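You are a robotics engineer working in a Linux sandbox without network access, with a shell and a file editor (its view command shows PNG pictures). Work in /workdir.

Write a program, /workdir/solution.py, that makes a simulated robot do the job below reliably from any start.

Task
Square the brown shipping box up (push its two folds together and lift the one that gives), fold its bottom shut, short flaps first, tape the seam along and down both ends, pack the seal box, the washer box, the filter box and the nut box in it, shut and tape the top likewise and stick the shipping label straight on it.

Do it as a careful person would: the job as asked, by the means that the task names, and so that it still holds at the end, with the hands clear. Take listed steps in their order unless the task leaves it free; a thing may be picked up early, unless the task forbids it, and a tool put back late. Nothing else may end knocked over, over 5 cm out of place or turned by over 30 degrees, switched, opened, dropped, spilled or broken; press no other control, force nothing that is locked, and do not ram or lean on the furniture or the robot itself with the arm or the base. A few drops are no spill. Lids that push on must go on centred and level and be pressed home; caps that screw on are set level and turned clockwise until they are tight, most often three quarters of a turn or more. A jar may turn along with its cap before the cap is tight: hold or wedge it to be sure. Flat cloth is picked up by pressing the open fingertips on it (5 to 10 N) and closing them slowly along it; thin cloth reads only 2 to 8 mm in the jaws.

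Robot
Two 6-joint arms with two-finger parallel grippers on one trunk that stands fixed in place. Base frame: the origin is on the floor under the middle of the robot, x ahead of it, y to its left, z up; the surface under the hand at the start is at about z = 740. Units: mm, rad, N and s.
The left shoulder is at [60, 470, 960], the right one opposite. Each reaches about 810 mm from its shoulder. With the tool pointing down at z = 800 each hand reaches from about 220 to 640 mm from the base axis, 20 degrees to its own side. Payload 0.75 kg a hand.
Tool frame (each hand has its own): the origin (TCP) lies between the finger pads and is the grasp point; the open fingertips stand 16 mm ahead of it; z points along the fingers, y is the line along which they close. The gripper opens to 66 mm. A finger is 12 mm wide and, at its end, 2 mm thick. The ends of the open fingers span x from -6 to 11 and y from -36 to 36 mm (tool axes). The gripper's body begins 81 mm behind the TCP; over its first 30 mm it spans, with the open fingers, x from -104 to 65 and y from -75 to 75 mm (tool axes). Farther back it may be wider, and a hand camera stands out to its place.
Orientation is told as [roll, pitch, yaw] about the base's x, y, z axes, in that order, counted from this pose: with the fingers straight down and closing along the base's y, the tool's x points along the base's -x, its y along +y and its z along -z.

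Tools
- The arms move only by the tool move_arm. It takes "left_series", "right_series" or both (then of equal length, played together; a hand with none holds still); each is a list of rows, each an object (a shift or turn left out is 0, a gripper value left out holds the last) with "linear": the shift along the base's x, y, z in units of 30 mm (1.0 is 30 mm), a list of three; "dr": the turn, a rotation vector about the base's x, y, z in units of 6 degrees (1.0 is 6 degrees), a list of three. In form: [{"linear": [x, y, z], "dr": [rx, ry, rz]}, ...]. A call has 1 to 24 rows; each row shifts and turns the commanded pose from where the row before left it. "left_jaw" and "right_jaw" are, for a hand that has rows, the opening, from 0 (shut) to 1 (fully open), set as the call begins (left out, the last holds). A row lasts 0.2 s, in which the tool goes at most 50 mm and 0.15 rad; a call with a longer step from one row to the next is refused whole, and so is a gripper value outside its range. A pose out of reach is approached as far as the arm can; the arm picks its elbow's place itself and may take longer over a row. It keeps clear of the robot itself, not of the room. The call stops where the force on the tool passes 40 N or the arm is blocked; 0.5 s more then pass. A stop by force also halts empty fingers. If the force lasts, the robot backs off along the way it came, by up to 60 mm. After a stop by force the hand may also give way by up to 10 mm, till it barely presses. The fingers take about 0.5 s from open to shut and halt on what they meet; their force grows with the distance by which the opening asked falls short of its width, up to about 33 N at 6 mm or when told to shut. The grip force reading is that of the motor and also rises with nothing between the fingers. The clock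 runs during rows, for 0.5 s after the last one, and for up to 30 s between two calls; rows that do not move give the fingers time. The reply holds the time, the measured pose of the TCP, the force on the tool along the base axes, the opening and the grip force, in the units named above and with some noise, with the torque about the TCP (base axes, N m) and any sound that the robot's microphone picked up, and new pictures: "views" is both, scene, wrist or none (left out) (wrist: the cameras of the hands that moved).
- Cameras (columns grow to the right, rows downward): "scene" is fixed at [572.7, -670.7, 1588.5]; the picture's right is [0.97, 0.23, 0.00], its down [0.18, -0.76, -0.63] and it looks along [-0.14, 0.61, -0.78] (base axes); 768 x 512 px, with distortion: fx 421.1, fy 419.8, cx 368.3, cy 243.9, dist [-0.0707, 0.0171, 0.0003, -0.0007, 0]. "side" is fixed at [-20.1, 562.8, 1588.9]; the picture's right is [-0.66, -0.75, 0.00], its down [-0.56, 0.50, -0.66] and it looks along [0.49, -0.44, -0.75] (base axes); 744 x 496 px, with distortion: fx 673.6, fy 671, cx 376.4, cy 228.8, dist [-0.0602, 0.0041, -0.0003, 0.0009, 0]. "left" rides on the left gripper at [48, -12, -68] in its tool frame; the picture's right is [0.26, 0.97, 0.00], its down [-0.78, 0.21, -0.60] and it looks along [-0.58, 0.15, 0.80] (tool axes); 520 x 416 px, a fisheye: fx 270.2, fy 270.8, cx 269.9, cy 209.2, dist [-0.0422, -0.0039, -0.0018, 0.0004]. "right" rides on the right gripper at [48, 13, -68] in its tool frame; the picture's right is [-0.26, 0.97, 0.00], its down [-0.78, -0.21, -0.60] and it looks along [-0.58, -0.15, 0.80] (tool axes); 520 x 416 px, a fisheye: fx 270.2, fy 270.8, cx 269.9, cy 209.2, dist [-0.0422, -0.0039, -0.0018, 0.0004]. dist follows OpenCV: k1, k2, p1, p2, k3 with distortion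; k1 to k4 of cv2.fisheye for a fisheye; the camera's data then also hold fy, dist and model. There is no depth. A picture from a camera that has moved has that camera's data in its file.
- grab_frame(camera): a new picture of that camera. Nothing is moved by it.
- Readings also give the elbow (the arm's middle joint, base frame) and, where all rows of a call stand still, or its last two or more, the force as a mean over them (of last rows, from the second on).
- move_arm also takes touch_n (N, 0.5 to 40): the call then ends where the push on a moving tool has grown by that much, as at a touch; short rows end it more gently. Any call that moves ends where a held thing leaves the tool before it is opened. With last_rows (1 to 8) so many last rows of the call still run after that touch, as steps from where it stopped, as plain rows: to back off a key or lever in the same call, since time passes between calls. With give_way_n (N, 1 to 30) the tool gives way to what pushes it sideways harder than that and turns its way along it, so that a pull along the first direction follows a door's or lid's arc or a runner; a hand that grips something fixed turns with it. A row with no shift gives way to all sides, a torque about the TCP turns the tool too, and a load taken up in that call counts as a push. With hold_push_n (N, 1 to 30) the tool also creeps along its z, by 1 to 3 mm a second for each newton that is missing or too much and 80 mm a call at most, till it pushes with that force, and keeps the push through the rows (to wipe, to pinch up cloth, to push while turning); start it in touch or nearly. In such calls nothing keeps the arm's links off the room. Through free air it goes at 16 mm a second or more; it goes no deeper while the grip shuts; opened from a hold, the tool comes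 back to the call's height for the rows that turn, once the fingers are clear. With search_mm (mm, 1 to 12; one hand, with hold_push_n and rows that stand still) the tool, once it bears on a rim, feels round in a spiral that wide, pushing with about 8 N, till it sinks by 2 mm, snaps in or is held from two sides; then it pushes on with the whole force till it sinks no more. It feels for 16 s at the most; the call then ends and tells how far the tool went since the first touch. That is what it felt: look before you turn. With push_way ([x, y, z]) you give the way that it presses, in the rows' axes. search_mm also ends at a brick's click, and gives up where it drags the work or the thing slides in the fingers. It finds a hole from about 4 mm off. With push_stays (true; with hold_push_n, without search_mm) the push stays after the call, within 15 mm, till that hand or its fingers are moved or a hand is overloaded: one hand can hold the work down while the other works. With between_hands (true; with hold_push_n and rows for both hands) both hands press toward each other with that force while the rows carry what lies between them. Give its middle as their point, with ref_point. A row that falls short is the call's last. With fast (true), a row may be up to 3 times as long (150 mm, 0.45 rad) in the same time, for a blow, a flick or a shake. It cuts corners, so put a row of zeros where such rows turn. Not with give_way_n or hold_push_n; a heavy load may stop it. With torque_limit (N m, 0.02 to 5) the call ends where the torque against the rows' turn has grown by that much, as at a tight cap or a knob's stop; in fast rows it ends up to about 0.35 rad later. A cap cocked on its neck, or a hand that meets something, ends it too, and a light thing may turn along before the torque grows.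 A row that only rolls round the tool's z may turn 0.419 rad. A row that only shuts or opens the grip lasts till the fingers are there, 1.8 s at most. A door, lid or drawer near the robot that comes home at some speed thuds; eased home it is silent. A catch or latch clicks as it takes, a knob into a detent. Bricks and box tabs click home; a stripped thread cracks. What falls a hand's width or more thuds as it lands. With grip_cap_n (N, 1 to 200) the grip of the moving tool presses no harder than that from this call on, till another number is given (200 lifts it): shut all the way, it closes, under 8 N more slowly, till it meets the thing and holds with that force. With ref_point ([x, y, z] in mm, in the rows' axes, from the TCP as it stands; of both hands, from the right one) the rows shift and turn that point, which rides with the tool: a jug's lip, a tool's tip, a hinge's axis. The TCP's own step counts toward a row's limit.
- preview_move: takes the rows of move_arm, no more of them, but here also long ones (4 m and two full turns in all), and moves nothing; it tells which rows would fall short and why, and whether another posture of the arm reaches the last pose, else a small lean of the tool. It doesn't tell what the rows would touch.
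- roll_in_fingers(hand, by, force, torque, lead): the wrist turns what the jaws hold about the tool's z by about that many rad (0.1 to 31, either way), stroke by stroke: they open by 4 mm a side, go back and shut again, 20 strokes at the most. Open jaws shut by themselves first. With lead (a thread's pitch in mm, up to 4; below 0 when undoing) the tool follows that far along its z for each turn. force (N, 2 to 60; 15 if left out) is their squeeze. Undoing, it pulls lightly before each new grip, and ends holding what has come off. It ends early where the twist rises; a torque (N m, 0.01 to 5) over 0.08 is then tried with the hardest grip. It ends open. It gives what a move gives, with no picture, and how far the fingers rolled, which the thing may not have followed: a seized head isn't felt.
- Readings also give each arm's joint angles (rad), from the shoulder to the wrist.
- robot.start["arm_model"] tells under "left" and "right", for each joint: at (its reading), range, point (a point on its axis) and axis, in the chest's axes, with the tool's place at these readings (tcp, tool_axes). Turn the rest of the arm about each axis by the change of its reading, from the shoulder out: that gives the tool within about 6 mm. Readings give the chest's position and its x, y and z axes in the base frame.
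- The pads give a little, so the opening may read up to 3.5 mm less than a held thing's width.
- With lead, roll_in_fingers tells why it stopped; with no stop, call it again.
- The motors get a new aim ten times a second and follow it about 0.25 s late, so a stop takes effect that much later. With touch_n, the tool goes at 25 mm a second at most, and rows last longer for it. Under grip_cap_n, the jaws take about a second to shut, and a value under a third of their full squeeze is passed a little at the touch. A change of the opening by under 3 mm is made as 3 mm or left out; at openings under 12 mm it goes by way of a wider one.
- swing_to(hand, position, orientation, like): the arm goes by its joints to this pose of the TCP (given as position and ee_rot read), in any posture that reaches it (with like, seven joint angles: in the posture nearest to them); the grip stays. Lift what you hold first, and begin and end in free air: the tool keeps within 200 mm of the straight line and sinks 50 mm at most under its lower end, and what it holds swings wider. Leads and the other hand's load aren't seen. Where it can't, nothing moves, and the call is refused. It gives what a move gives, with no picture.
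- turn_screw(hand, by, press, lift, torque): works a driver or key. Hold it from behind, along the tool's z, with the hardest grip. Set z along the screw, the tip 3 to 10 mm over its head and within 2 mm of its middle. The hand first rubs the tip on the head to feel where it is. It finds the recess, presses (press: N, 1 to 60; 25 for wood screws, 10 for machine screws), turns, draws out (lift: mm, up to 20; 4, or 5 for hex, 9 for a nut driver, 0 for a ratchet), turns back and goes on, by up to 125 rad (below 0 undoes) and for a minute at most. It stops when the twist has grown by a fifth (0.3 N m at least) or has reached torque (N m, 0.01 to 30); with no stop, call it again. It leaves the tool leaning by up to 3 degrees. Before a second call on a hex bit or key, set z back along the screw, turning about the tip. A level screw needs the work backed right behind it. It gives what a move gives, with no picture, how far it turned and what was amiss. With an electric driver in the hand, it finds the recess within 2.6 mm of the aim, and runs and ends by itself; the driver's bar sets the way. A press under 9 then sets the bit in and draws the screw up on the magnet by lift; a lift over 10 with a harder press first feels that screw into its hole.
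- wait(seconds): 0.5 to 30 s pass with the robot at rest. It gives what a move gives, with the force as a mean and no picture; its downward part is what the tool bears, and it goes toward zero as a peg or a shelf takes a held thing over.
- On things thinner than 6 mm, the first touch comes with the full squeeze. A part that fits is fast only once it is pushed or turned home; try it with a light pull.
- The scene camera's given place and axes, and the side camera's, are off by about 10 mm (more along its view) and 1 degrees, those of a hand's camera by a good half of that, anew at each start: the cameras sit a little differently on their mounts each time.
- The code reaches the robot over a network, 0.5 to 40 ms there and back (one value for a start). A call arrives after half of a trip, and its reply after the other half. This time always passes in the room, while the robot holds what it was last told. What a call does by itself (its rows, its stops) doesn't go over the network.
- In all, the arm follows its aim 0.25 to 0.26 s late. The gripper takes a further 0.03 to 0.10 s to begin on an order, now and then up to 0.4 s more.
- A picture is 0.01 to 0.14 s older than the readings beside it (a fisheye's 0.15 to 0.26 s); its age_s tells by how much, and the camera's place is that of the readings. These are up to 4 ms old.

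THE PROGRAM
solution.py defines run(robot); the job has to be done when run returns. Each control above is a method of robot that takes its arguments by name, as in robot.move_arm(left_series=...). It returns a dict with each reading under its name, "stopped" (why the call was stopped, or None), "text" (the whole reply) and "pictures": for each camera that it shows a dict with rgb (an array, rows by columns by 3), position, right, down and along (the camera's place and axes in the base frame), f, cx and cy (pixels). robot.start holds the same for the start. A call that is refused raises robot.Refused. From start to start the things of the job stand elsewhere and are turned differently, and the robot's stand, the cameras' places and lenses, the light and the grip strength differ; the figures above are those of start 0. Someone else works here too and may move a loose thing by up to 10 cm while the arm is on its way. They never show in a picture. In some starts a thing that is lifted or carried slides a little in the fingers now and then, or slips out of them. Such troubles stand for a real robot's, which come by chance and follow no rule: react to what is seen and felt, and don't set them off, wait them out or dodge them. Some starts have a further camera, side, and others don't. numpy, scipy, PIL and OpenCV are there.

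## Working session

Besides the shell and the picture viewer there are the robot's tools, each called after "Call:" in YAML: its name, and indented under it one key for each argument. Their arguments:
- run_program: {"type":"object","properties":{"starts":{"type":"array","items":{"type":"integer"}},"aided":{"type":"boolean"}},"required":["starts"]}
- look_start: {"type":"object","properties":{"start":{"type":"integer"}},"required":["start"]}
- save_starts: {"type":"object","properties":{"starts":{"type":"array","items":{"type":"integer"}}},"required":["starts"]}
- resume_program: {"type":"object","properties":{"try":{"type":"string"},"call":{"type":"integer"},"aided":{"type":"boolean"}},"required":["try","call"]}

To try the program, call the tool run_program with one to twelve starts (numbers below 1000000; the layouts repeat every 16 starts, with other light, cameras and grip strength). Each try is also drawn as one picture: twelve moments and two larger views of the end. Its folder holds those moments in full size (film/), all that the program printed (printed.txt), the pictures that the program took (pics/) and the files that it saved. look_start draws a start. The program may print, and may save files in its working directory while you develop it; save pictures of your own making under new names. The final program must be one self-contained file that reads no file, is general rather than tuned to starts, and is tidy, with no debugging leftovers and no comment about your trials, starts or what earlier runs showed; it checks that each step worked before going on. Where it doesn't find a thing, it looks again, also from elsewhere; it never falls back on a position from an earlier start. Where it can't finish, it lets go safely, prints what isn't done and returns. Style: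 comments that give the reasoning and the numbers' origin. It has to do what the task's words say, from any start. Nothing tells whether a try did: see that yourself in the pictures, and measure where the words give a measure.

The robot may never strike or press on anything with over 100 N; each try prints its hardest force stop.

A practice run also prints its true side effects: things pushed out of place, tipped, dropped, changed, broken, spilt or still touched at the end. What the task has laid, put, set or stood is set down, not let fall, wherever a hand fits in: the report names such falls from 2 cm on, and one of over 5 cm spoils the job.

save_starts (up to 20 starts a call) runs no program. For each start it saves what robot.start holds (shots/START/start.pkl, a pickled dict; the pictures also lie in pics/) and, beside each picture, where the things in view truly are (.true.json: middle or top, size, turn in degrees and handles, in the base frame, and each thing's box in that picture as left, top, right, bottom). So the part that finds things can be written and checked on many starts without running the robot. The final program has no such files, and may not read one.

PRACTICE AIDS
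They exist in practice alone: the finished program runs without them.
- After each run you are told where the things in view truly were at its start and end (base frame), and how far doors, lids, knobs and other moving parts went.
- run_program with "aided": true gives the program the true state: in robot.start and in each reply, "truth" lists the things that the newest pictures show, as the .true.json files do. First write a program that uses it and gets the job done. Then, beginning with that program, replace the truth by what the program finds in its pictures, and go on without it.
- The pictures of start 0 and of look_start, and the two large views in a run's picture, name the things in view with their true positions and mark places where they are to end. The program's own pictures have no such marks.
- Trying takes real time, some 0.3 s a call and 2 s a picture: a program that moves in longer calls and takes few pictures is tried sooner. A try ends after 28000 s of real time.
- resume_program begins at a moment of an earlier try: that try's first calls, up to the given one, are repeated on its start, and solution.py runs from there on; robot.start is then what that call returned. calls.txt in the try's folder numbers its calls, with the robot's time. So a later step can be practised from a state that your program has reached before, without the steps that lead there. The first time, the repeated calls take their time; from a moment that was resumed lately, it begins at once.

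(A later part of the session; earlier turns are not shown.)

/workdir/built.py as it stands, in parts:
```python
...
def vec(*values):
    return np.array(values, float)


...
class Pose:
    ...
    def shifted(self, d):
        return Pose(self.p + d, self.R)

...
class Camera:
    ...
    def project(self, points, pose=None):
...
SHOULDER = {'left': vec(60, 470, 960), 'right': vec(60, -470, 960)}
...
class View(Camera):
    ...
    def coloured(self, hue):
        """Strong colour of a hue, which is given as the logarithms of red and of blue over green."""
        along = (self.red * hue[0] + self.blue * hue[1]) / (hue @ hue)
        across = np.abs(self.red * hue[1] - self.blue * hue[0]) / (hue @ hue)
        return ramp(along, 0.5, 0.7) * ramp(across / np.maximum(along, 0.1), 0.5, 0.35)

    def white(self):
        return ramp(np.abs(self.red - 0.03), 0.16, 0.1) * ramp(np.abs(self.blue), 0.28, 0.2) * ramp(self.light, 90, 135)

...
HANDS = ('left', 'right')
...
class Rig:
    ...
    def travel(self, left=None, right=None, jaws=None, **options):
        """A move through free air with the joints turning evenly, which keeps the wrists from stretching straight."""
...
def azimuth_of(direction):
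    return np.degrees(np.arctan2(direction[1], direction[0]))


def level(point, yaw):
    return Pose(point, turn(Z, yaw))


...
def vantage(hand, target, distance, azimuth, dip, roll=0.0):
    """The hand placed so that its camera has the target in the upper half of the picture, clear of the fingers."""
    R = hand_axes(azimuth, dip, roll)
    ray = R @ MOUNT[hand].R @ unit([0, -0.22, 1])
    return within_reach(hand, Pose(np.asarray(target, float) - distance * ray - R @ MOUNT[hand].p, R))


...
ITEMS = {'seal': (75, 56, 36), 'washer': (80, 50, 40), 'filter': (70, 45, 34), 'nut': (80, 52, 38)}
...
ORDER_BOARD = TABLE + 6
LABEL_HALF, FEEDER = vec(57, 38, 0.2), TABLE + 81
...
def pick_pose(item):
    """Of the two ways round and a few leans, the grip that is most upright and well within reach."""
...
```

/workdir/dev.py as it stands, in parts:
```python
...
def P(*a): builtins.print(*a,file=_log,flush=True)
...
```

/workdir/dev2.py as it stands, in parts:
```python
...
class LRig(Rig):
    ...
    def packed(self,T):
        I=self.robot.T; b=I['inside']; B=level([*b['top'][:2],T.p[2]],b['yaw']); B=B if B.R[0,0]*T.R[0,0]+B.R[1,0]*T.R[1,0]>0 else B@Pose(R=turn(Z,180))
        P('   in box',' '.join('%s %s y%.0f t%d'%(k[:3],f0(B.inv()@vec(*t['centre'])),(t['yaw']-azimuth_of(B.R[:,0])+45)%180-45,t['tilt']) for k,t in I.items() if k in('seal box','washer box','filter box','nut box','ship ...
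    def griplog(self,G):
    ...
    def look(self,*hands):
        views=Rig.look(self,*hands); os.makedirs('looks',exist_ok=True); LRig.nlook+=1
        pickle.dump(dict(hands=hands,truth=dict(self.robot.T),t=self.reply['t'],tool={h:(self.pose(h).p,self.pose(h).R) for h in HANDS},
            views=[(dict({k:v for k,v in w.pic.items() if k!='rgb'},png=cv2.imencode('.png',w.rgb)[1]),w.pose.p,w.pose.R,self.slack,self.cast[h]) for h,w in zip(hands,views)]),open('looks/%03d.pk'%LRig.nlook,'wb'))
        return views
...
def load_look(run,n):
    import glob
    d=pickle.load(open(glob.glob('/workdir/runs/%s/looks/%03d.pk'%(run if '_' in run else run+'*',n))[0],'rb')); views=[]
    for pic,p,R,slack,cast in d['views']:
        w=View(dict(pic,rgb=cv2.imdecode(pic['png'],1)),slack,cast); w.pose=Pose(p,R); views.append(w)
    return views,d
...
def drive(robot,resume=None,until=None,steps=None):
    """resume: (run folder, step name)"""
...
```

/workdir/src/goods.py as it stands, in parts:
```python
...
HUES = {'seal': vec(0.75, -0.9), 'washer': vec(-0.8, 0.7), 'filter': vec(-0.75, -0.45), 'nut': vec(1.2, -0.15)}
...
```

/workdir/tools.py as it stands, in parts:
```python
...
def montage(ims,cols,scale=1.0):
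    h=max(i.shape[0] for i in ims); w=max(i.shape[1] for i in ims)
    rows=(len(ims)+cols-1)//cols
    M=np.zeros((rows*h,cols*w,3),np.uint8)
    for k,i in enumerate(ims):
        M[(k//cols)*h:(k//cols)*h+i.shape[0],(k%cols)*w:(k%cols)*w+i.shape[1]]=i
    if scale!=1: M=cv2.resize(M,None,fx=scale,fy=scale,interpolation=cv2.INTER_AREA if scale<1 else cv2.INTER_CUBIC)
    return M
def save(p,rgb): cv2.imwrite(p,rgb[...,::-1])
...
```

```bash
cd /workdir && cat src/closing.py src/taping.py
```

```text
from squaring import *

LONG_HINGE, SHORT_HINGE = vec(0, 76.75, -1.75), vec(111.75, 0, -5.75)
# The long flaps are worked a little off the middle, towards the left arm, which has less reach to spare.
ALONG = -20.0


def hinge_of(out):
    return out * (abs(out[0]) * SHORT_HINGE[0] + abs(out[1]) * LONG_HINGE[1]) + Z * (SHORT_HINGE[2] if out[0] else LONG_HINGE[2])


def flap_axes(out, angle):
    """Direction from hinge to edge, and outer normal, of a flap folded inward by `angle` (axes of the top)."""
    a = np.radians(angle)
    return np.cos(a) * Z - np.sin(a) * out, np.cos(a) * out + np.sin(a) * Z


def short_pose(hand, angle):
    """Shut fingertips on the outer face of the short flap on that hand's side. Both hands lean 15 degrees towards the
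    right shoulder, which lifts the bulky end of the camera mount over the upright long flaps and spares the right arm's
    reach; the tips go 24 mm the other way, so that the grippers' racks pass between the long flaps."""
    if hand == 'left':
        R = turn(X, 15) @ hand_axes(0, np.interp(angle, [90, 150], [66, 82]), -90)
    else:
        R = turn(X, np.interp(angle, [20, 60], [25, 15])) @ hand_axes(180, np.interp(angle, [90, 150], [82, 86]), 90)
    out = -SIDE[hand] * X
    up, normal = flap_axes(out, angle)
    radius = np.interp(angle, [0, 50], [58, 46])
    return touching(hinge_of(out) + radius * up + BOARD / 2 * normal + 24 * Y, normal, R)


def long_pose(hand, angle):
    """Shut fingertips on the outer face of the long flap on that hand's side."""
    out = SIDE[hand] * Y
    R = hand_axes(5, 61) if hand == 'left' else hand_axes(95, 56)
    up, normal = flap_axes(out, angle)
    radius = np.interp(angle, [30, 90], [62, 48])
    return touching(hinge_of(out) + ALONG * X + radius * up + BOARD / 2 * normal, normal, R)


def pinch_pose(angle):
    """Left hand astride the far flap."""
    upright = Pose([ALONG - 3, 76.75, 50], hand_axes(0, np.interp(angle, [-25, -10], [55, 68])))
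    return upright.turned(turn(X, angle), LONG_HINGE)


def back_stop(gap):
    return touching(vec(ALONG, -HALF_W - gap, -16), -Y, hand_axes(90, 57))


def crease_force(angle, rest, full):
    """A crease is elastic over the first 45 degrees and then yields at about the same moment."""
    return full * np.clip((angle - rest) / 35, 0, 1)


def above(top, pose):
    """The pose lifted until the fingertips clear the upright flaps."""
    return pose.shifted(max(0, top.p[2] + 115 - pose.p[2]) * Z)


def fold_short_flaps(job):
    """A crease keeps two thirds of a fold that is held for some seconds, so 152 degrees leave the flaps level."""
    rig, top, rests = job.rig, job.box.top, {'left': job.box.left, 'right': job.box.right}
    start = {h: top @ short_pose(h, rests[h] - 16) for h in HANDS}
    rig.travel(**{h: above(top, p) for h, p in start.items()}, jaws={h: 0 for h in HANDS})
    rig.reach(**{h: p.shifted(35 * Z) for h, p in start.items()})
    rig.reach(**start, step=12)
    angles = {h: np.r_[np.linspace(rests[h] - 4, 152, 14), 152, 152] for h in HANDS}
    paths = {h: [top @ short_pose(h, a) for a in angles[h]] for h in HANDS}
    forces = {h: [-top.R @ flap_axes(-SIDE[h] * X, a)[1] * crease_force(a, rests[h], 7) for a in angles[h]] for h in HANDS}
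    rig.push(paths, forces, limit=15)
    rig.note('deep')
    rig.wait(6)
    rig.move(**{h: [top @ short_pose(h, 120), top @ short_pose(h, 90), above(top, top @ short_pose(h, 90))]
                for h in HANDS}, step=15)


def pinch_far_flap(rig, top, angle):
    pose = top @ pinch_pose(angle)
    clear = pose.shifted(55 * top.R @ flap_axes(Y, angle)[0])
    rig.travel(left=above(top, clear), jaws={'left': 44})
    rig.reach(left=clear)
    rig.reach(left=pose, step=15)
    rig.move(jaws={'left': 0}, rest=3, grip_cap_n=200)
    if rig.width('left') < 1:
        raise Snag('the far flap is not between the fingers')


def leave_far_flap(rig, top, angle):
    rig.move(jaws={'left': 40}, rest=2)
    rig.anchor('left')
    clear = rig.aim['left'].shifted(55 * top.R @ flap_axes(Y, angle)[0])
    rig.move(left=[clear, above(top, clear)], step=20)


def off_spot(job):
    distance, angle = apart(job.box.top, level([*job.spot, job.box.top.p[2]], SPOT_YAW))
    return distance > 14 or angle > 5


def drag_to_spot(job):
    rig, box = job.rig, job.box
    goal = level([*job.spot, box.top.p[2]], SPOT_YAW)
    park(rig, 'right')
    pinch_far_flap(rig, box.top, box.far)
    rig.reach(left=goal @ pinch_pose(box.far), step=10)
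    leave_far_flap(rig, goal, box.far)
    box.top = goal


def fold_near_flap(job):
    """The left hand holds the far flap. It gives by a centimetre, and the box with it, so the right hand follows."""
    rig, top, rest = job.rig, job.box.top, job.box.near
    pinch_far_flap(rig, top, job.box.far)
    hold, across = rig.pose('left'), top.R[:, 1]
    start = top @ long_pose('right', rest - 14)
    beside = start.shifted(-across * np.interp(rest, [-30, 0], [30, 5]))
    rig.travel(right=above(top, beside), jaws={'right': 0})
    rig.reach(right=[beside, start], step=20)
    angle, shift = rest - 8, 0.0
    for _ in range(16):
        to = min(90, angle + 15)
        force = -top.R @ flap_axes(-Y, to)[1] * crease_force(to, rest, 9)
        rig.move(right=rig.loaded('right', (top @ long_pose('right', to)).shifted(shift * across), (force, TIP)),
                 left=rig.loaded('left', hold, (-across * (force @ across), np.zeros(3))), step=8)
        shift = (rig.pose('left').p - hold.p) @ across
        _, y, z = top.inv() @ (rig.pose('right') @ TIP) - hinge_of(-Y) - shift * Y
        angle = np.degrees(np.arctan2(y, z) + np.arcsin(min(1, 6 / np.hypot(y, z))))
        if to == 90:
            break
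    rig.note('near down')
    rig.wait(2)
    rig.move(right=[(top @ long_pose('right', a)).shifted(shift * across) for a in (70, 45, 20)]
             + [(top @ back_stop(30)).shifted(70 * Z)], left=hold, step=15)
    leave_far_flap(rig, top, job.box.far)


def fold_far_flap(job):
    """The right hand, which is stiff that way, backs the near wall."""
    rig, top, rest = job.rig, job.box.top, job.box.far
    start = top @ long_pose('left', rest - 16)
    beside = start.shifted(top.R[:, 1] * np.interp(rest, [-30, 0], [25, 5]))
    rig.travel(left=above(top, beside), right=above(top, top @ back_stop(25)), jaws={'left': 0, 'right': 60})
    rig.reach(left=[beside, start], right=[(top @ back_stop(25)).shifted(30 * Z), top @ back_stop(15)], step=20)
    rig.move(right=top @ back_stop(-3), step=6)
    angles = np.r_[np.arange(rest - 4, 85, 11), 90, 90, 90]
    rig.push({'left': [top @ long_pose('left', a) for a in angles]},
             {'left': [-top.R @ flap_axes(Y, a)[1] * crease_force(a, rest, 8) for a in angles]}, limit=15, every=1)
    rig.note('far down')
    rig.wait(2)
    rig.move(left=[top @ long_pose('left', a) for a in (75, 55, 35)] + [(top @ long_pose('left', 25)).shifted(40 * Z)], step=15)
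    rig.move(right=(top @ back_stop(50)).shifted(70 * Z))


def fold_flaps(job):
    """Short flaps first. The long ones spring back to about 50 degrees, from where one hand can press both down."""
    for _ in range(12):
        box = job.box
        expected = box.flaps.copy()
        if off_spot(job) and box.far < 20:
            step = drag_to_spot
        elif min(box.left, box.right) < 78 and max(box.near, box.far) < 20:
            step, expected[:2] = fold_short_flaps, 90
        elif box.near < 38:
            step, expected[2] = fold_near_flap, 50
        elif box.far < 38:
            step, expected[3] = fold_far_flap, 50
        else:
            return
        job.rig.note('-- ' + step.__name__, '')
        try:
            step(job)
        except Snag:
            withdraw(job.rig, box.top.p[2] + 115)
        see_box(job, expected)
    raise Trouble('the flaps could not be folded')
from closing import *

# The gun's axes: origin in the roller's middle, x away from the handle, y towards the roll, z along the axles.
GUN_GRIP = Pose([-190, 33.5, -3], tool_axes(heading(0, 52), -Y))
SHUT, SPRUNG = [90, 90, 90, 90], [90, 90, 52, 52]


def gun_at(x, z, tilt, y=0.0):
    """The gun in the top's axes with its roller across the seam; at tilt 0 the handle stands straight up."""
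    forward = heading(0, 90 - tilt)
    return Pose([x, y, z], np.column_stack([forward, np.cross(-Y, forward), -Y]))


def hover(top, x, y=0.0):
    """The gun upright and so high that its roller clears the label feeder as it swings to or from its mat."""
    return top @ gun_at(x, TABLE + 235 - top.p[2], 0, y)


def straddle(z, x=-82.0):
    """Open fingertips on both long flaps, astride the seam at the left end."""
    return tip_pose(vec(x, 0, z + 2.7), hand_axes(0, 63), TIP)


def side_hold(z):
    """Shut fingertips on the far flap, clear of the tape's track."""
    return tip_pose(vec(-75, 60, z), hand_axes(-60, 48, -90), TIP)


def hold_flaps(job):
    """Presses both long flaps shut and measures the box again, as the press may shift it."""
    rig, box = job.rig, job.box
    rig.travel(left=box.top @ straddle(95), jaws={'left': 66})
    rig.reach(left=box.top @ straddle(58))
    for z, force in ((25, 6), (0, 12)):
        rig.move(left=rig.loaded('left', box.top @ straddle(z), (-force * Z, TIP)), step=6)
    rig.note('held')
    see_box(job, SHUT, hands=['right'])


def gun_way(gun, grip):
    """From high up to just above the grip. Straight ahead of the shoulder the wrist would pass through its
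    stretched posture on the way down, so for a gun that lies there the way begins farther left."""
    aside = max(0, -375 - gun.p[1]) * Y
    return [(gun @ grip).shifted(shift) for shift in (aside + 150 * Z, aside + 55 * Z, 55 * Z)]


def holds_gun(rig):
    return 15 < rig.width('right') < 28


def grasp_gun(job):
    rig, way = job.rig, gun_way(job.gun, GUN_GRIP)
    rig.travel(right=way[0])
    rig.reach(right=way[1:], step=20)
    fit, gun = fit_gun(rig.look('right'), job.gun)
    rig.seen('the tape gun', None, fit)
    if fit.quality < 0.45 or apart(gun, job.gun)[0] > 15:
        raise Snag('the tape gun is not where it was')
    job.gun, grip = gun, gun @ GUN_GRIP
    rig.reach(right=grip.shifted(35 * Z), jaws={'right': 55})
    rig.reach(right=grip, step=10)
    rig.move(jaws={'right': 0}, rest=4, grip_cap_n=200)
    job.home = job.home or gun
    rig.move(right=way[-1], step=12)
    if not holds_gun(rig):
        raise Snag('the tape gun is not between the fingers')
    rig.move(right=way[1::-1], step=20)


def leave_gun(job):
    rig = job.rig
    rig.anchor('right')
    rig.move(jaws={'right': 50}, rest=3)
    rig.move(right=gun_way(job.gun, GUN_GRIP)[::-1], step=20)


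def take_gun(job):
    for _ in range(5):
        job.gun = see_gun(job.rig, job.gun, 300)
        try:
            return grasp_gun(job)
        except Snag:
            if holds_gun(job.rig):
                return
            leave_gun(job)
    raise Trouble('the tape gun could not be taken')


def see_grip(rig, grip, hands):
    """The gun's weight turns it between the pads, so its place in the hand is measured."""
    views = rig.look(*hands)
    handle = rig.pose('right') @ grip.inv() @ Pose(GUN_GRIP.p)
    parts = [(p - GUN_GRIP.p, yaw, half) for p, yaw, half in GUN + [TAPE_RUN]]
    fit = locate(views, [view.warm() for view in views], rigid(parts, handle),
                 [[0, 0, 0, 0, droop, 0] for droop in (0, -6, 6, -12)], [5, 1, 5, 2, 8, 1.5], np.zeros(6), enough=0.8)
    rig.seen('the grip', views, fit)
    return Pose(GUN_GRIP.p) @ adjusted(handle, fit.x).inv() @ rig.pose('right') if fit.found >= 15 else grip


def roll(rig, top, grip, points, step=6):
    for point in points:
        # With the tape stuck on, a stop by force must not end the stroke.
        with suppress(Snag):
            rig.move(right=top @ gun_at(*point) @ grip, step=step)
        if not holds_gun(rig):
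            raise Snag('the tape gun has left the fingers')
        rig.gunlog(top, grip)


def lay_tape(job, grip):
    rig, top = job.rig, job.box.top
    rig.reach(right=top @ gun_at(148, -57, 0) @ grip)
    roll(rig, top, grip, [(110, -57, 0), (78, -57, 0), (78, -35, 0, -3), (90, -15, 0, -4), (100, 8, 0, -4), (98, 14, 5, -4),
                          (85, -6, 10, -6), (40, -6, 15, -8), (-10, -6, 20, -8)])
    rig.move(left=top @ straddle(25, -95), step=8)
    rig.anchor('left')
    rig.move(left=top @ side_hold(30), jaws={'left': 0})
    rig.reach(left=top @ side_hold(15))
    rig.move(left=rig.loaded('left', top @ side_hold(0), (-9 * Z, TIP)), step=6)
    roll(rig, top, grip, [(-50, -8, 25, -8), (-95, -8, 35, -8), (-125, -6, 45, -8), (-147, 2, 53, -6), (-147, -10, 53, -5),
                          (-115, -10, 53, -5), (-96, -10, 53, -5), (-96, -45, 53, -5), (-96, -62, 53, -5), (-150, -62, 45, -5)])
    roll(rig, top, grip, [(-160, -20, 35), (-160, 30, 30), (-160, 75, 25)], step=15)
    rig.move(right=top @ gun_at(-60, 75, 10, -60) @ grip, left=(top @ side_hold(80)).shifted(top.R @ vec(-20, 40, 0)), step=20)


def return_gun(job, grip):
    """From anywhere at the height of `hover` back to where the gun was first taken."""
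    rig, job.gun = job.rig, job.home
    rig.travel(right=gun_way(job.gun, grip)[0])
    grip = see_grip(rig, grip, ['right'])
    rig.reach(right=gun_way(job.gun, grip)[1:], step=20)
    rig.reach(right=(job.gun @ grip).shifted(2 * Z), step=8)
    leave_gun(job)


def stow_gun(job):
    """Sees to it that the gun lies in its place, whatever has become of it."""
    rig = job.rig
    for _ in range(4):
        try:
            if holds_gun(rig):
                rig.rise(TABLE + 235, 'right')
                return_gun(job, GUN_GRIP)
            job.gun = see_gun(rig, job.gun, 300)
            distance, angle = apart(job.gun, job.home or job.gun)
            if distance < 30 and angle < 12:
                job.home = None
                return
            take_gun(job)
        except Snag:
            rig.anchor('right')
    raise Trouble('the tape gun could not be put back')


def tape_track(view, stations, across):
    """For each station, how far beside it the tape's middle runs; nan where there is no tape. The tape is 48 mm wide
    and more orange than the board on both sides of it."""
    offsets = np.arange(-66, 67, 2.0)
    tint = sample(view.red - view.blue, view.project(stations[:, None] + offsets[:, None] * across))
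    middles = np.arange(-30, 31, 2.0)
    away = offsets[:, None] - middles
    band, left, right = (part / part.sum(0) for part in (np.abs(away) < 23, np.abs(away + 31) < 6, np.abs(away - 31) < 6))
    contrast = tint @ band - np.maximum(tint @ left, tint @ right)
    return np.where(contrast.max(1) > 0.1, middles[contrast.argmax(1)], np.nan)


def taped(views, top, stations):
    """For each station on the seam's line, whether a picture shows tape that laps it by 8 mm a side."""
    return np.any([np.abs(tape_track(view, top @ stations, top.R[:, 1])) <= 16 for view in views], 0)


SEAM = np.arange(-100, 101, 20.0)[:, None] * X


def tape_missing(job):
    """The number of places without tape, of eleven on the seam and five on the upper 42 mm of each end."""
    rig, top = job.rig, see_box(job, SHUT, SPRUNG).top
    views = rig.views
    rig.travel(left=vantage('left', top @ vec(-HALF_L, 0, -30), 240, -32, 64), right=top @ Pose([185, -30, 90], hand_axes(120, 64)))
    found = [taped(views + rig.look(*HANDS), top, SEAM)]
    for hand, view in zip(HANDS, rig.views):
        found.append(taped([view], top, -SIDE[hand] * HALF_L * X - np.arange(14, 43, 7.0)[:, None] * Z))
    rig.note('tape', *[''.join('#' if v else '-' for v in f) for f in found])
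    return int(np.sum(~np.concatenate(found)))


def run_tape(job):
    rig = job.rig
    hold_flaps(job)
    take_gun(job)
    rig.travel(right=[hover(job.box.top, 160) @ GUN_GRIP, job.box.top @ gun_at(160, -20, 0) @ GUN_GRIP])
    grip = see_grip(rig, GUN_GRIP, HANDS)
    rig.griplog(grip)
    rig.anchor('right')
    lay_tape(job, grip)
    rig.travel(right=hover(job.box.top, 140, -100) @ grip)
    return_gun(job, grip)


def tape_seam(job):
    """A strip that has run off the seam or broken off is gone over with another."""
    for allowed in (0, 0, 2, 2):
        try:
            run_tape(job)
        except Snag:
            job.rig.anchor(*HANDS)
        stow_gun(job)
        if tape_missing(job) <= allowed:
            return
    raise Trouble('the tape does not cover the seam and its ends')
```

```bash
cd /workdir && cat src/labelling.py; cat build; cat brief; cat show.py; ls runs | tail -8
```

```text
from packing import *

# The label's axes: origin in its middle, x along it and away from the end that overhangs the feeder.
# One finger goes under that end's right corner and one over it.
LABEL_GRIP = tip_pose(vec(-46, -26, 0), turn(Y, 22) @ hand_axes(55, 0, 90), (2, 0, 11))
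LABEL_Y = -33.0


def push_out(job):
    """The hand that lays the label reaches back over the robot's platform unless the box stands 395 mm out."""
    rig, top = job.rig, job.box.top
    way = (400 - top.p[0]) / top.R[0, 1]
    if way > 12:
        top = top @ Pose(-ALONG * X)
        rig.travel(right=(top @ back_stop(25)).shifted(70 * Z), jaws={'right': 60})
        rig.reach(right=top @ back_stop(15))
        rig.move(right=top @ back_stop(-way), step=8)
        rig.move(right=(top @ back_stop(25 - way)).shifted(70 * Z))
        job.box.top = job.box.top @ Pose(way * Y)
    see_box(job)


def take_label(job):
    rig, centre = job.rig, job.gun @ vec(-100, -85, 0)
    centre[2] = FEEDER
    label = sight(rig, ['right'], centre, lambda views: fit_label(views[0], centre, 160, range(-40, 41, 8)),
                  'the label', 230, 88).pose
    grip = (label @ LABEL_GRIP).shifted(4 * Z)
    ready = grip @ Pose(-45 * Z)
    rig.travel(right=ready.shifted(90 * Z), jaws={'right': 30})
    rig.reach(right=ready)
    view, = rig.look('right')
    again = Sighting(view, view.white(), LABEL_HALF, 1, label, 1)
    rig.seen('the label', None, again)
    if again.quality < 0.7 or apart(again.pose, label)[0] > 9:
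        raise Snag('the label is not where it was')
    rig.reach(right=grip, step=10)
    rig.move(jaws={'right': 0}, rest=4, grip_cap_n=200)
    rig.move(right=[grip.shifted(45 * Z), grip.shifted(vec(-20, 0, 130))], step=12)


def hanging_label(held):
    """The label as six strips that droop like a beam. Values: shift and turn of the held end, slope of the free one."""
    def shape(v):
        slope = 22 + (v[:, 6:] - 22) * (1 - (1 - np.arange(6) / 5) ** 3)
        R = turns(Y, slope.ravel()).reshape(-1, 6, 3, 3)
        along = R[..., 0] * LABEL_HALF[0] / 3
        return placed(Slabs(np.cumsum(along, 1) - along / 2, R, [LABEL_HALF / [6, 1, 1]] * 6), held, v)
    return shape


def label_askew(rig):
    """The label sags and turns between the pads. Returns the angle by which its free end hangs to the side."""
    views = rig.look('left')
    held = rig.pose('right') @ LABEL_GRIP.inv() @ Pose([-LABEL_HALF[0], 0, 4])
    fit = locate(views, [views[0].white()], hanging_label(held), [[0, 0, 0, -6, 0, yaw, 42] for yaw in (0, 12, -12)],
                 [6, 6, 3, 5, 4, 10, 10], [15, 15, 0, 0, 0, 25, 0], enough=0.7, spacing=4)
    rig.seen('the label held', views, fit)
    if fit.found < 25:
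        raise Snag('the label is not between the fingers')
    first, *_, last = held.inv() @ hanging_label(held)(fit.x[None]).p[0]
    return np.degrees(np.arcsin((last - first)[1] / (LABEL_HALF[0] * 5 / 3)))


def lay_label(job):
    """The free end touches first and sticks; the hand then comes down and back, so that the label lies out flat."""
    rig, top = job.rig, job.box.top @ Pose(LABEL_Y * Y)

    def at(x, z, y=0):
        return top @ Pose([x, y, z]) @ LABEL_GRIP

    rig.travel(right=at(14, 105), left=vantage('left', top @ vec(0, 0, 70), 230, -40, 88))
    rig.reach(right=at(14, 105))
    askew = label_askew(rig)
    rig.note('askew', askew)
    rig.packed(top)
    top = top @ Pose().turned(turn(Z, -askew), vec(*LABEL_GRIP.p[:2], 0))
    rig.reach(right=at(14, 80))
    rig.reach(right=at(13, 50), step=6)
    rig.reach(right=at(2, 20), step=6)
    rig.move(jaws={'right': 12}, rest=3)
    rig.move(right=at(-3, 25, -30), step=6)
    rig.move(right=at(2, 80, -90), step=12)


def label_on_box(job):
    """The label's pose, if it lies on the box's top."""
    rig, top = job.rig, see_box(job).top
    rig.travel(left=vantage('left', top.p, 280, -40, 92))
    seen = fit_label(rig.look('left')[0], top.p, 70, azimuth_of(top.R[:, 0]) + np.arange(-40, 41, 8))
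    rig.seen('the label', None, seen)
    rig.packed(top)
    return level([*seen.pose.p[:2], top.p[2]], azimuth_of(seen.pose.R[:, 0])) if seen.quality > 0.7 else None


def press_label(job, label):
    """Dabs the label down from its middle outward; wiping could shift it before the glue holds."""
    rig, R = job.rig, hand_axes(90, 66)
    park(rig, 'left')
    rig.travel(right=label @ touching(40 * Z, Z, R, 20), jaws={'right': 20})
    for x in (0, 40, -40):
        for y in (0, 27, -27):
            dab = label @ touching(vec(x, y, 0), Z, R, 20)
            rig.move(right=dab.shifted(14 * Z), step=15)
            with suppress(Snag):
                rig.move(right=rig.loaded('right', dab, (-5 * Z, TIP)), step=8)
            rig.note('dab', (label.inv() @ (rig.pose('right') @ TIP))[2], rig.force('right')[2])
            rig.move(right=dab.shifted(14 * Z), step=15)


def stick_label(job):
    for _ in range(4):
        try:
            push_out(job)
            take_label(job)
            lay_label(job)
        except Snag:
            withdraw(job.rig, job.box.top.p[2] + 115)
        label = label_on_box(job)
        if label:
            break
    else:
        raise Trouble('the label could not be laid on the box')
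    press_label(job, label)
    label = label_on_box(job)
    if not label or apart(label, job.box.top)[1] > 7:
        raise Trouble('the label does not lie straight on the box')
#!/usr/bin/env python3
"""joins src/*.py into one file without the practice logging"""
import re,sys
order='geo vision shapes motion boxwork seeing squaring closing taping turning goods packing labelling main'.split()
head=open('/workdir/src/head.txt').read(); parts=[]
for m in order:
    L=[l for l in open('/workdir/src/%s.py'%m).read().split('\n') if not re.match(r'(from|import) ',l)
       and not re.search(r'rig\.(note|seen|gunlog|griplog|packed)\(|# dev$',l)]
    parts.append('\n'.join(L).strip('\n'))
out=sys.argv[1] if len(sys.argv)>1 else '/workdir/built.py'
open(out,'w').write(head+'\n\n'+'\n\n\n'.join(parts)+'\n'); compile(open(out).read(),out,'exec'); print(out,len(open(out).readlines()),'lines')
#!/usr/bin/env python3
"""brief RUN: the steps with their times, and whatever went wrong"""
import sys,glob,re,os
runs=sorted(os.listdir('/workdir/runs')); pre=sys.argv[1] if len(sys.argv)>1 else runs[-1].split('_')[0]
for d in sorted(glob.glob('/workdir/runs/%s*'%pre),key=lambda d:int(d.split('start')[1])):
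    if not os.path.exists(d+'/log.txt'): continue
    L=open(d+'/log.txt').read().split('\n'); out=[]; line=os.path.basename(d)+':'; last=None; seen={}
    for l in L:
        if l.startswith('==='): line+=' '+l.split()[1]+'@'+l.split()[2][1:]
        elif l.startswith('-- '): line+=' '+{'drag_to_spot':'D','fold_short_flaps':'S','fold_near_flap':'N','fold_far_flap':'F'}.get(l.split()[1],l.split()[1])
        else:
            q=re.search(r'see#\d+ (.*) q([\d.]+)',l)
            bad=any(k in l for k in('STOP','SHORT','HEARD','TROUBLE','Error','File "','SNAG')) or (l.startswith('tape') and '-' in l) or (q and float(q.group(2))<0.7 and 'grip' not in l and not('gun' in l and float(q.group(2))>0.5))
            key=re.sub(r'see#\d+|q[\d.]+.*|, \d+\).*','',l)[:40]
            if bad: seen[key]=seen.get(key,0)+1
            if bad and (seen[key]<=1 and len(seen)<9 or 'TROUBLE' in l or l.startswith('tape')): out+=[line,'      '+l.strip().replace(' hand out of reach, approached as fa','').replace(' hand out of reach, approached as f','').replace('stopped in row','row')[:int(os.environ.get('W',130))]] if line.strip() else ['      '+l.strip().replace(' hand out of reach, approached as fa','').replace(' hand out of reach, approached as f','').replace('stopped in row','row')[:int(os.environ.get('W',130))]]; line='  '; last=l[:60]
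    print('\n'.join(out+[line]))
    e=[l for l in L if 'in box' in l]
    if e: print('   ',e[-1].strip())
import sys,glob,json
from tools import *
# usage: show.py run cam idxs(comma, negative ok) [crop x0,y0,x1,y1] [scale] [cols]
run=glob.glob('/workdir/runs/'+sys.argv[1]+'*')[0] if '_' not in sys.argv[1] else '/workdir/runs/'+sys.argv[1]
fs=sorted(glob.glob(run+'/pics/*_%s.png'%sys.argv[2]),key=lambda f:int(f.split('/')[-1].split('_')[0]))
idx=range(len(fs)) if sys.argv[3]=='all' else [int(i) for i in sys.argv[3].split(',')]
ims=[]
for i in idx:
    im=rd(fs[i])
    if len(sys.argv)>4 and sys.argv[4]!='-':
        x0,y0,x1,y1=map(int,sys.argv[4].split(',')); im=im[y0:y1,x0:x1]
    s=float(sys.argv[5]) if len(sys.argv)>5 else 1
    if s!=1: im=cv2.resize(im,None,fx=s,fy=s,interpolation=cv2.INTER_CUBIC if s>1 else cv2.INTER_AREA)
    ims.append(label(gamma(im,0.8),fs[i].split('/')[-1][:-4]))
cols=int(sys.argv[6]) if len(sys.argv)>6 else max(1,min(len(ims),1400//ims[0].shape[1]))
save('/workdir/tmp/v.png',montage(ims,cols))
083_start6
083_start8
084_start17
084_start18
084_start19
084_start20
084_start22
084_start25
```

```bash
cd /workdir && cat tools.py | head -40; cat > tmp/w1.py <<'E'
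import sys; sys.path.insert(0,'/workdir')
from dev2 import *
from tools import *
import goods
ims=[]
for run,n in (('084_start17',33),('084_start19',35),('084_start20',34),('084_start25',41),('084_start22',46)):
    v,d=load_look(run,n); v=v[0]; t=d['truth']['washer box']
    c=v.project(vec(*t['top'])).astype(int)
    x0,y0=max(0,c[0]-70),max(0,c[1]-60)
    crop=lambda a: cv2.resize(a[y0:y0+120,x0:x0+140],(280,240),interpolation=cv2.INTER_NEAREST)
    g=lambda a: np.repeat((a*255).astype(np.uint8)[...,None],3,-1)
    ims+=[crop(v.rgb),crop(g(v.coloured(goods.HUES['washer']))),crop(g(v.white()))]
    print(run,t['top'],t['yaw'],v.slack[:1],d['views'][0][4])
save('/workdir/tmp/v.png',montage(ims,3))
E
./py tmp/w1.py
```

```text
import json,pickle,sys
import numpy as np, cv2
def load(n): return pickle.load(open(f'/workdir/shots/{n}/start.pkl','rb'))
def truth(n):
    out={}
    import glob
    for f in glob.glob(f'/workdir/shots/{n}/pics/*.true.json'):
        for t in json.load(open(f))['things']: out.setdefault(t['name'],t)
    return out
def montage(ims,cols,scale=1.0):
    h=max(i.shape[0] for i in ims); w=max(i.shape[1] for i in ims)
    rows=(len(ims)+cols-1)//cols
    M=np.zeros((rows*h,cols*w,3),np.uint8)
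    for k,i in enumerate(ims):
        M[(k//cols)*h:(k//cols)*h+i.shape[0],(k%cols)*w:(k%cols)*w+i.shape[1]]=i
    if scale!=1: M=cv2.resize(M,None,fx=scale,fy=scale,interpolation=cv2.INTER_AREA if scale<1 else cv2.INTER_CUBIC)
    return M
def save(p,rgb): cv2.imwrite(p,rgb[...,::-1])
def rd(p): return cv2.imread(p)[...,::-1].copy()
def label(im,t):
    im=im.copy(); cv2.putText(im,str(t),(4,16),0,0.55,(0,0,0),3); cv2.putText(im,str(t),(4,16),0,0.55,(255,255,0),1); return im
sys.path.insert(0,'/workdir/src')
from geo import *
def plane_view(cam,o,u,v,w,h,s):
    """o: top-left, u: right dir, v: down dir, s px/mm"""
    a,b=np.meshgrid(np.arange(int(w*s))/s,np.arange(int(h*s))/s)
    return cam.resample(np.asarray(o,float)+a[...,None]*np.asarray(u,float)+b[...,None]*np.asarray(v,float))
def grid(im,s,x0,y0,sx=1,sy=1,d=20):
    im=im.copy(); o=im.copy()
    for k in range(0,int(im.shape[1]/s)+1,d):
        cv2.line(o,(int(k*s),0),(int(k*s),im.shape[0]),(0,255,255),1); cv2.putText(im,str(x0+sx*k),(int(k*s)+2,12),0,0.4,(255,255,0),1); cv2.putText(o,str(x0+sx*k),(int(k*s)+2,12),0,0.4,(255,255,0),1)
    for k in range(0,int(im.shape[0]/s)+1,d):
        cv2.line(o,(0,int(k*s)),(im.shape[1],int(k*s)),(0,255,255),1); cv2.putText(im,str(y0+sy*k),(2,int(k*s)+12),0,0.4,(255,255,0),1); cv2.putText(o,str(y0+sy*k),(2,int(k*s)+12),0,0.4,(255,255,0),1)
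    return cv2.addWeighted(im,0.7,o,0.3,0)
def gamma(im,g=0.6): return (255*(im/255.)**g).astype(np.uint8)
def marks(view,fit,v=0,s=1.0,crop=None):
    im=cv2.resize(gamma(view.rgb,0.75),None,fx=s,fy=s,interpolation=cv2.INTER_CUBIC)
    for uv,rim,good,tr in zip(*fit.marks[v]):
        if np.abs(uv).max()<5000: cv2.circle(im,tuple(np.round(((uv+.5)*s-.5)*16).astype(int)),20,((0,255,0) if rim else (0,255,255)) if good else ((255,0,0) if rim else (255,0,255)),-1,cv2.LINE_AA,4)
    return imTraceback (most recent call last):
  File "/workdir/tmp/w1.py", line 8, in <module>
    c=v.project(vec(*t['top'])).astype(int)
                     ~^^^^^^^
KeyError: 'top'
```

View /workdir/tmp/v.png

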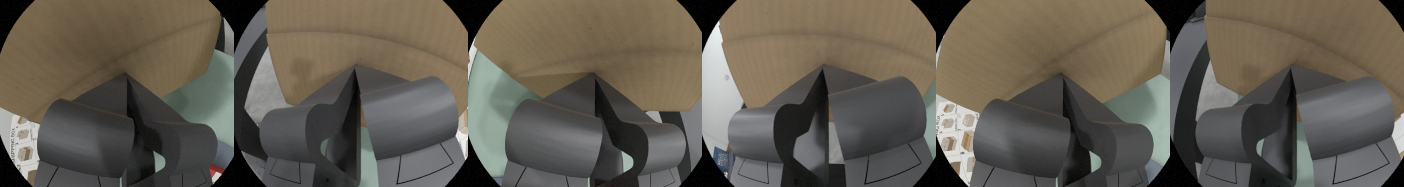

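```bash
cd /workdir && sed -i "s/vec(\*t\['top'\])/vec(*t['centre'])+20*Z/; s/t\['top'\],/t['centre'],/" tmp/w1.py && ./py tmp/w1.py
```

```text
084_start17 [465.0, 403.0, 766.0] -15.0 [1.5] [-0.  0.]
084_start19 [592.0, 334.0, 766.0] 159.0 [1.5] [-0.  0.]
084_start20 [579.0, 336.0, 766.0] 145.0 [1.5] [-0.1  0.1]
084_start25 [663.0, 298.0, 766.0] -160.0 [1.5] [-0.  0.]
084_start22 [544.0, 452.0, 766.0] 180.0 [1.5] [-0.1  0.1]
```

View /workdir/tmp/v.png

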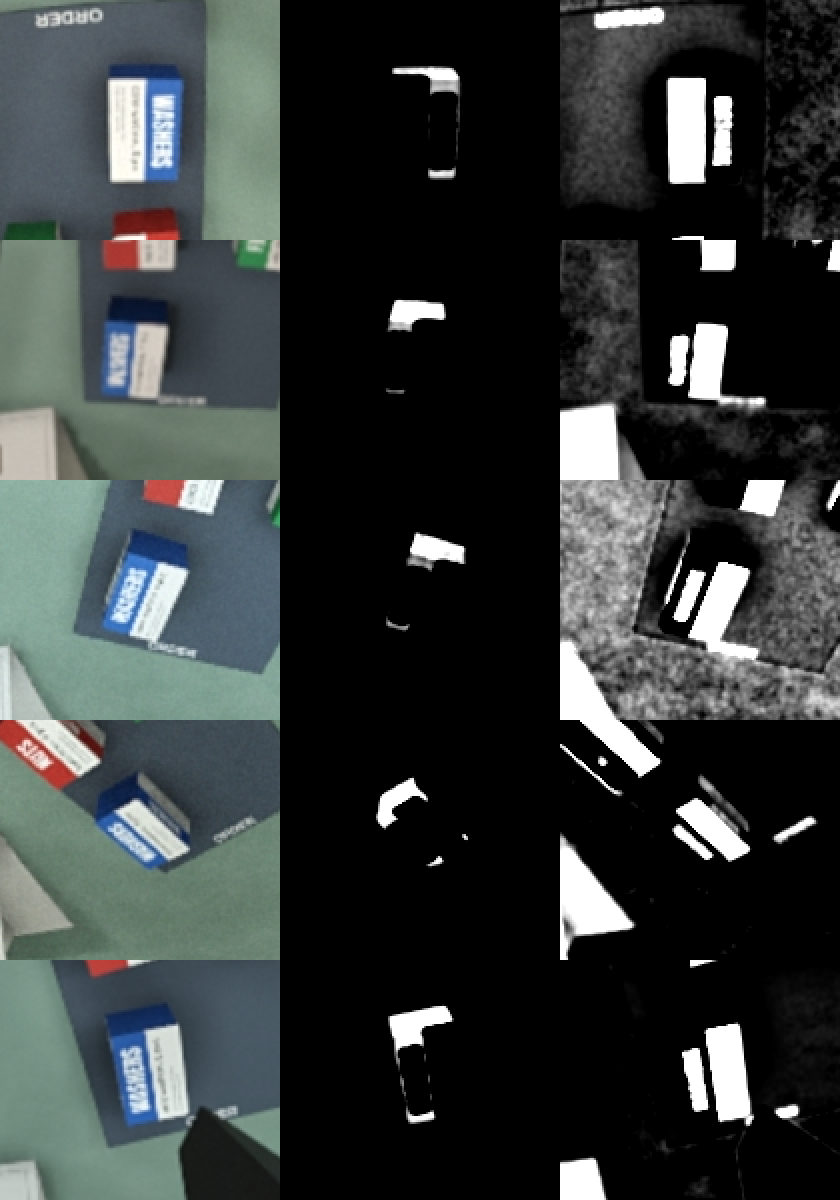

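```bash
cd /workdir && ls shots | tr '\n' ' '; ls shots/3/pics; grep -l "seal box" runs/*/log.txt | tr '\n' ' '; cat dev.py | head -40
```

```text
0 1 10 11 12 13 14 15 2 3 4 5 6 7 8 9 000_left.json
000_left.png
000_left.true.json
000_right.json
000_right.png
000_right.true.json
000_scene.json
000_scene.png
000_scene.true.json
000_side.json
000_side.png
000_side.true.json
runs/034_start4/log.txt runs/039_start4/log.txt runs/052_start4/log.txt runs/071_start0/log.txt runs/084_start17/log.txt runs/084_start19/log.txt runs/084_start20/log.txt runs/084_start22/log.txt runs/084_start25/log.txt import sys, pickle, os, builtins
sys.path.insert(0,'/workdir/src')
from motion import *
np.set_printoptions(precision=1,suppress=True,linewidth=200)
_log=open('log.txt','a') if os.path.exists('.link') else sys.stdout
def P(*a): builtins.print(*a,file=_log,flush=True)
def f1(v): return '['+' '.join('%.1f'%x for x in v)+']'
def f0(v): return '['+' '.join('%.0f'%x for x in v)+']'
def st(rig,tag='',hands=HANDS):
    for h in hands:
        m=rig.pose(h);c=rig.aim[h]
        P(tag,h[0],'t%.0f'%rig.reply['t'],f0(m.p),'e',f1(m.p-c.p),'%.1f'%np.degrees(np.linalg.norm(rotvec(m.R@c.R.T))),'F',f0(rig.force(h)),'w%.1f'%rig.width(h),'q5 %.2f'%rig.joints(h)[4])
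    extra(rig)
def extra(rig):
    skip=('t:','left_','right_','chest','right joints','left joints')
    for l in rig.reply['text'].split('\n'):
        if not l.startswith(skip): P('   >>',l[:200])
def things(r): return {t['name'].replace('brown shipping box ',''):t for t in r.get('truth',[])}
def boxst(r,tag=''):
    T=things(r)
    nm=lambda k:(k[0]+'W' if k.endswith('wall') else k[0]+k.split()[1][0])
    s=' '.join('%s=%.0f'%(nm(k),T[k]['now']) for k in sorted(T,key=lambda k:nm(k)[1] if 'now' in T[k] else '') if 'now' in T[k])
    b=T.get('brown shipping box',{})
    P('   BOX',tag,b.get('centre'),b.get('yaw'),b.get('tilt'),s)
def save_state(rig,name='end',**more):
    pickle.dump(dict(aim={h:(rig.aim[h].p,rig.aim[h].R) for h in HANDS},lead=rig.lead,t=rig.reply['t'],more=more),open(name+'.pkl','wb'))
def load_state(rig,run,name='end'):
    s=pickle.load(open(f'/workdir/runs/{run}/{name}.pkl','rb'))
    rig.aim={h:Pose(*s['aim'][h]) for h in HANDS}; rig.lead=s['lead']
    return s['more']
def spat(az,dip,sgn,w=66):
    z=heading(az,dip); up=heading(az,dip-90)
    return tool_axes(z,sgn*up), vec(2,-sgn*(w/2+1),16)
def boxpts(x0,x1,y0,y1,z0,z1): return [(x,y,z) for x in (x0,(x0+x1)/2,x1) for y in (y0,(y0+y1)/2,y1) for z in (z0,z1)]
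BODY=np.array(boxpts(-20,20,-75,75,-107,-81)+boxpts(-32,22,-28,28,-140,-107)+boxpts(-30,30,-30,30,-230,-140)+boxpts(-30,30,-30,30,-200,-170)+boxpts(-110,-55,-25,25,-145,-98)+boxpts(42,66,-25,25,-92,-66),float)
def feas(hand,pose,bent=1):
    q,sp=joints_for(hand,pose,bent)
    W=pose@BODY
    plat=np.min(np.maximum(W[:,0]-170,W[:,2]-833))
    return 'q '+' '.join('%.2f'%v for v in q)+' lim %.2f spare %.0f plat %.0f low %.0f'%(min((q-JOINT_LOW).min(),(JOINT_HIGH-q).min()),sp,plat,W[:,2].min()-740)
```

```bash
cd /workdir && cat > solution.py <<'E'
import sys; sys.path.insert(0,'/workdir')
from dev2 import *
import main
from main import *
def looks(job):
    rig=job.rig
    centre = vec(490, 380, ORDER_BOARD + 38)
    lab=job.gun @ vec(-100, -85, 0); lab[2]=FEEDER
    for swing, farther, steeper in ((18, 0, 0), (-8, 70, 0), (30, -20, -8)):
        rig.travel(left=vantage('left', centre, 380+farther, azimuth_of(centre - SHOULDER['left']) - swing, 86+steeper),
                   right=vantage('right', lab, 230+farther, azimuth_of(lab - SHOULDER['right']) + swing, 88+steeper))
        rig.look(*HANDS); P('far',LRig.nlook)
    for name in ITEMS:
        t=rig.robot.T.get(name+' box')
        if not t: continue
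        item=level(vec(*t['centre'])+ITEMS[name][2]/2*Z,t['yaw'])
        rig.travel(left=pick_pose(item).shifted(60*Z)); rig.look('left'); P('near',LRig.nlook,name)
def run(robot): drive(robot,steps=[('survey',survey),('looks',looks)],until='end')
E
```

```text
(no output)
```

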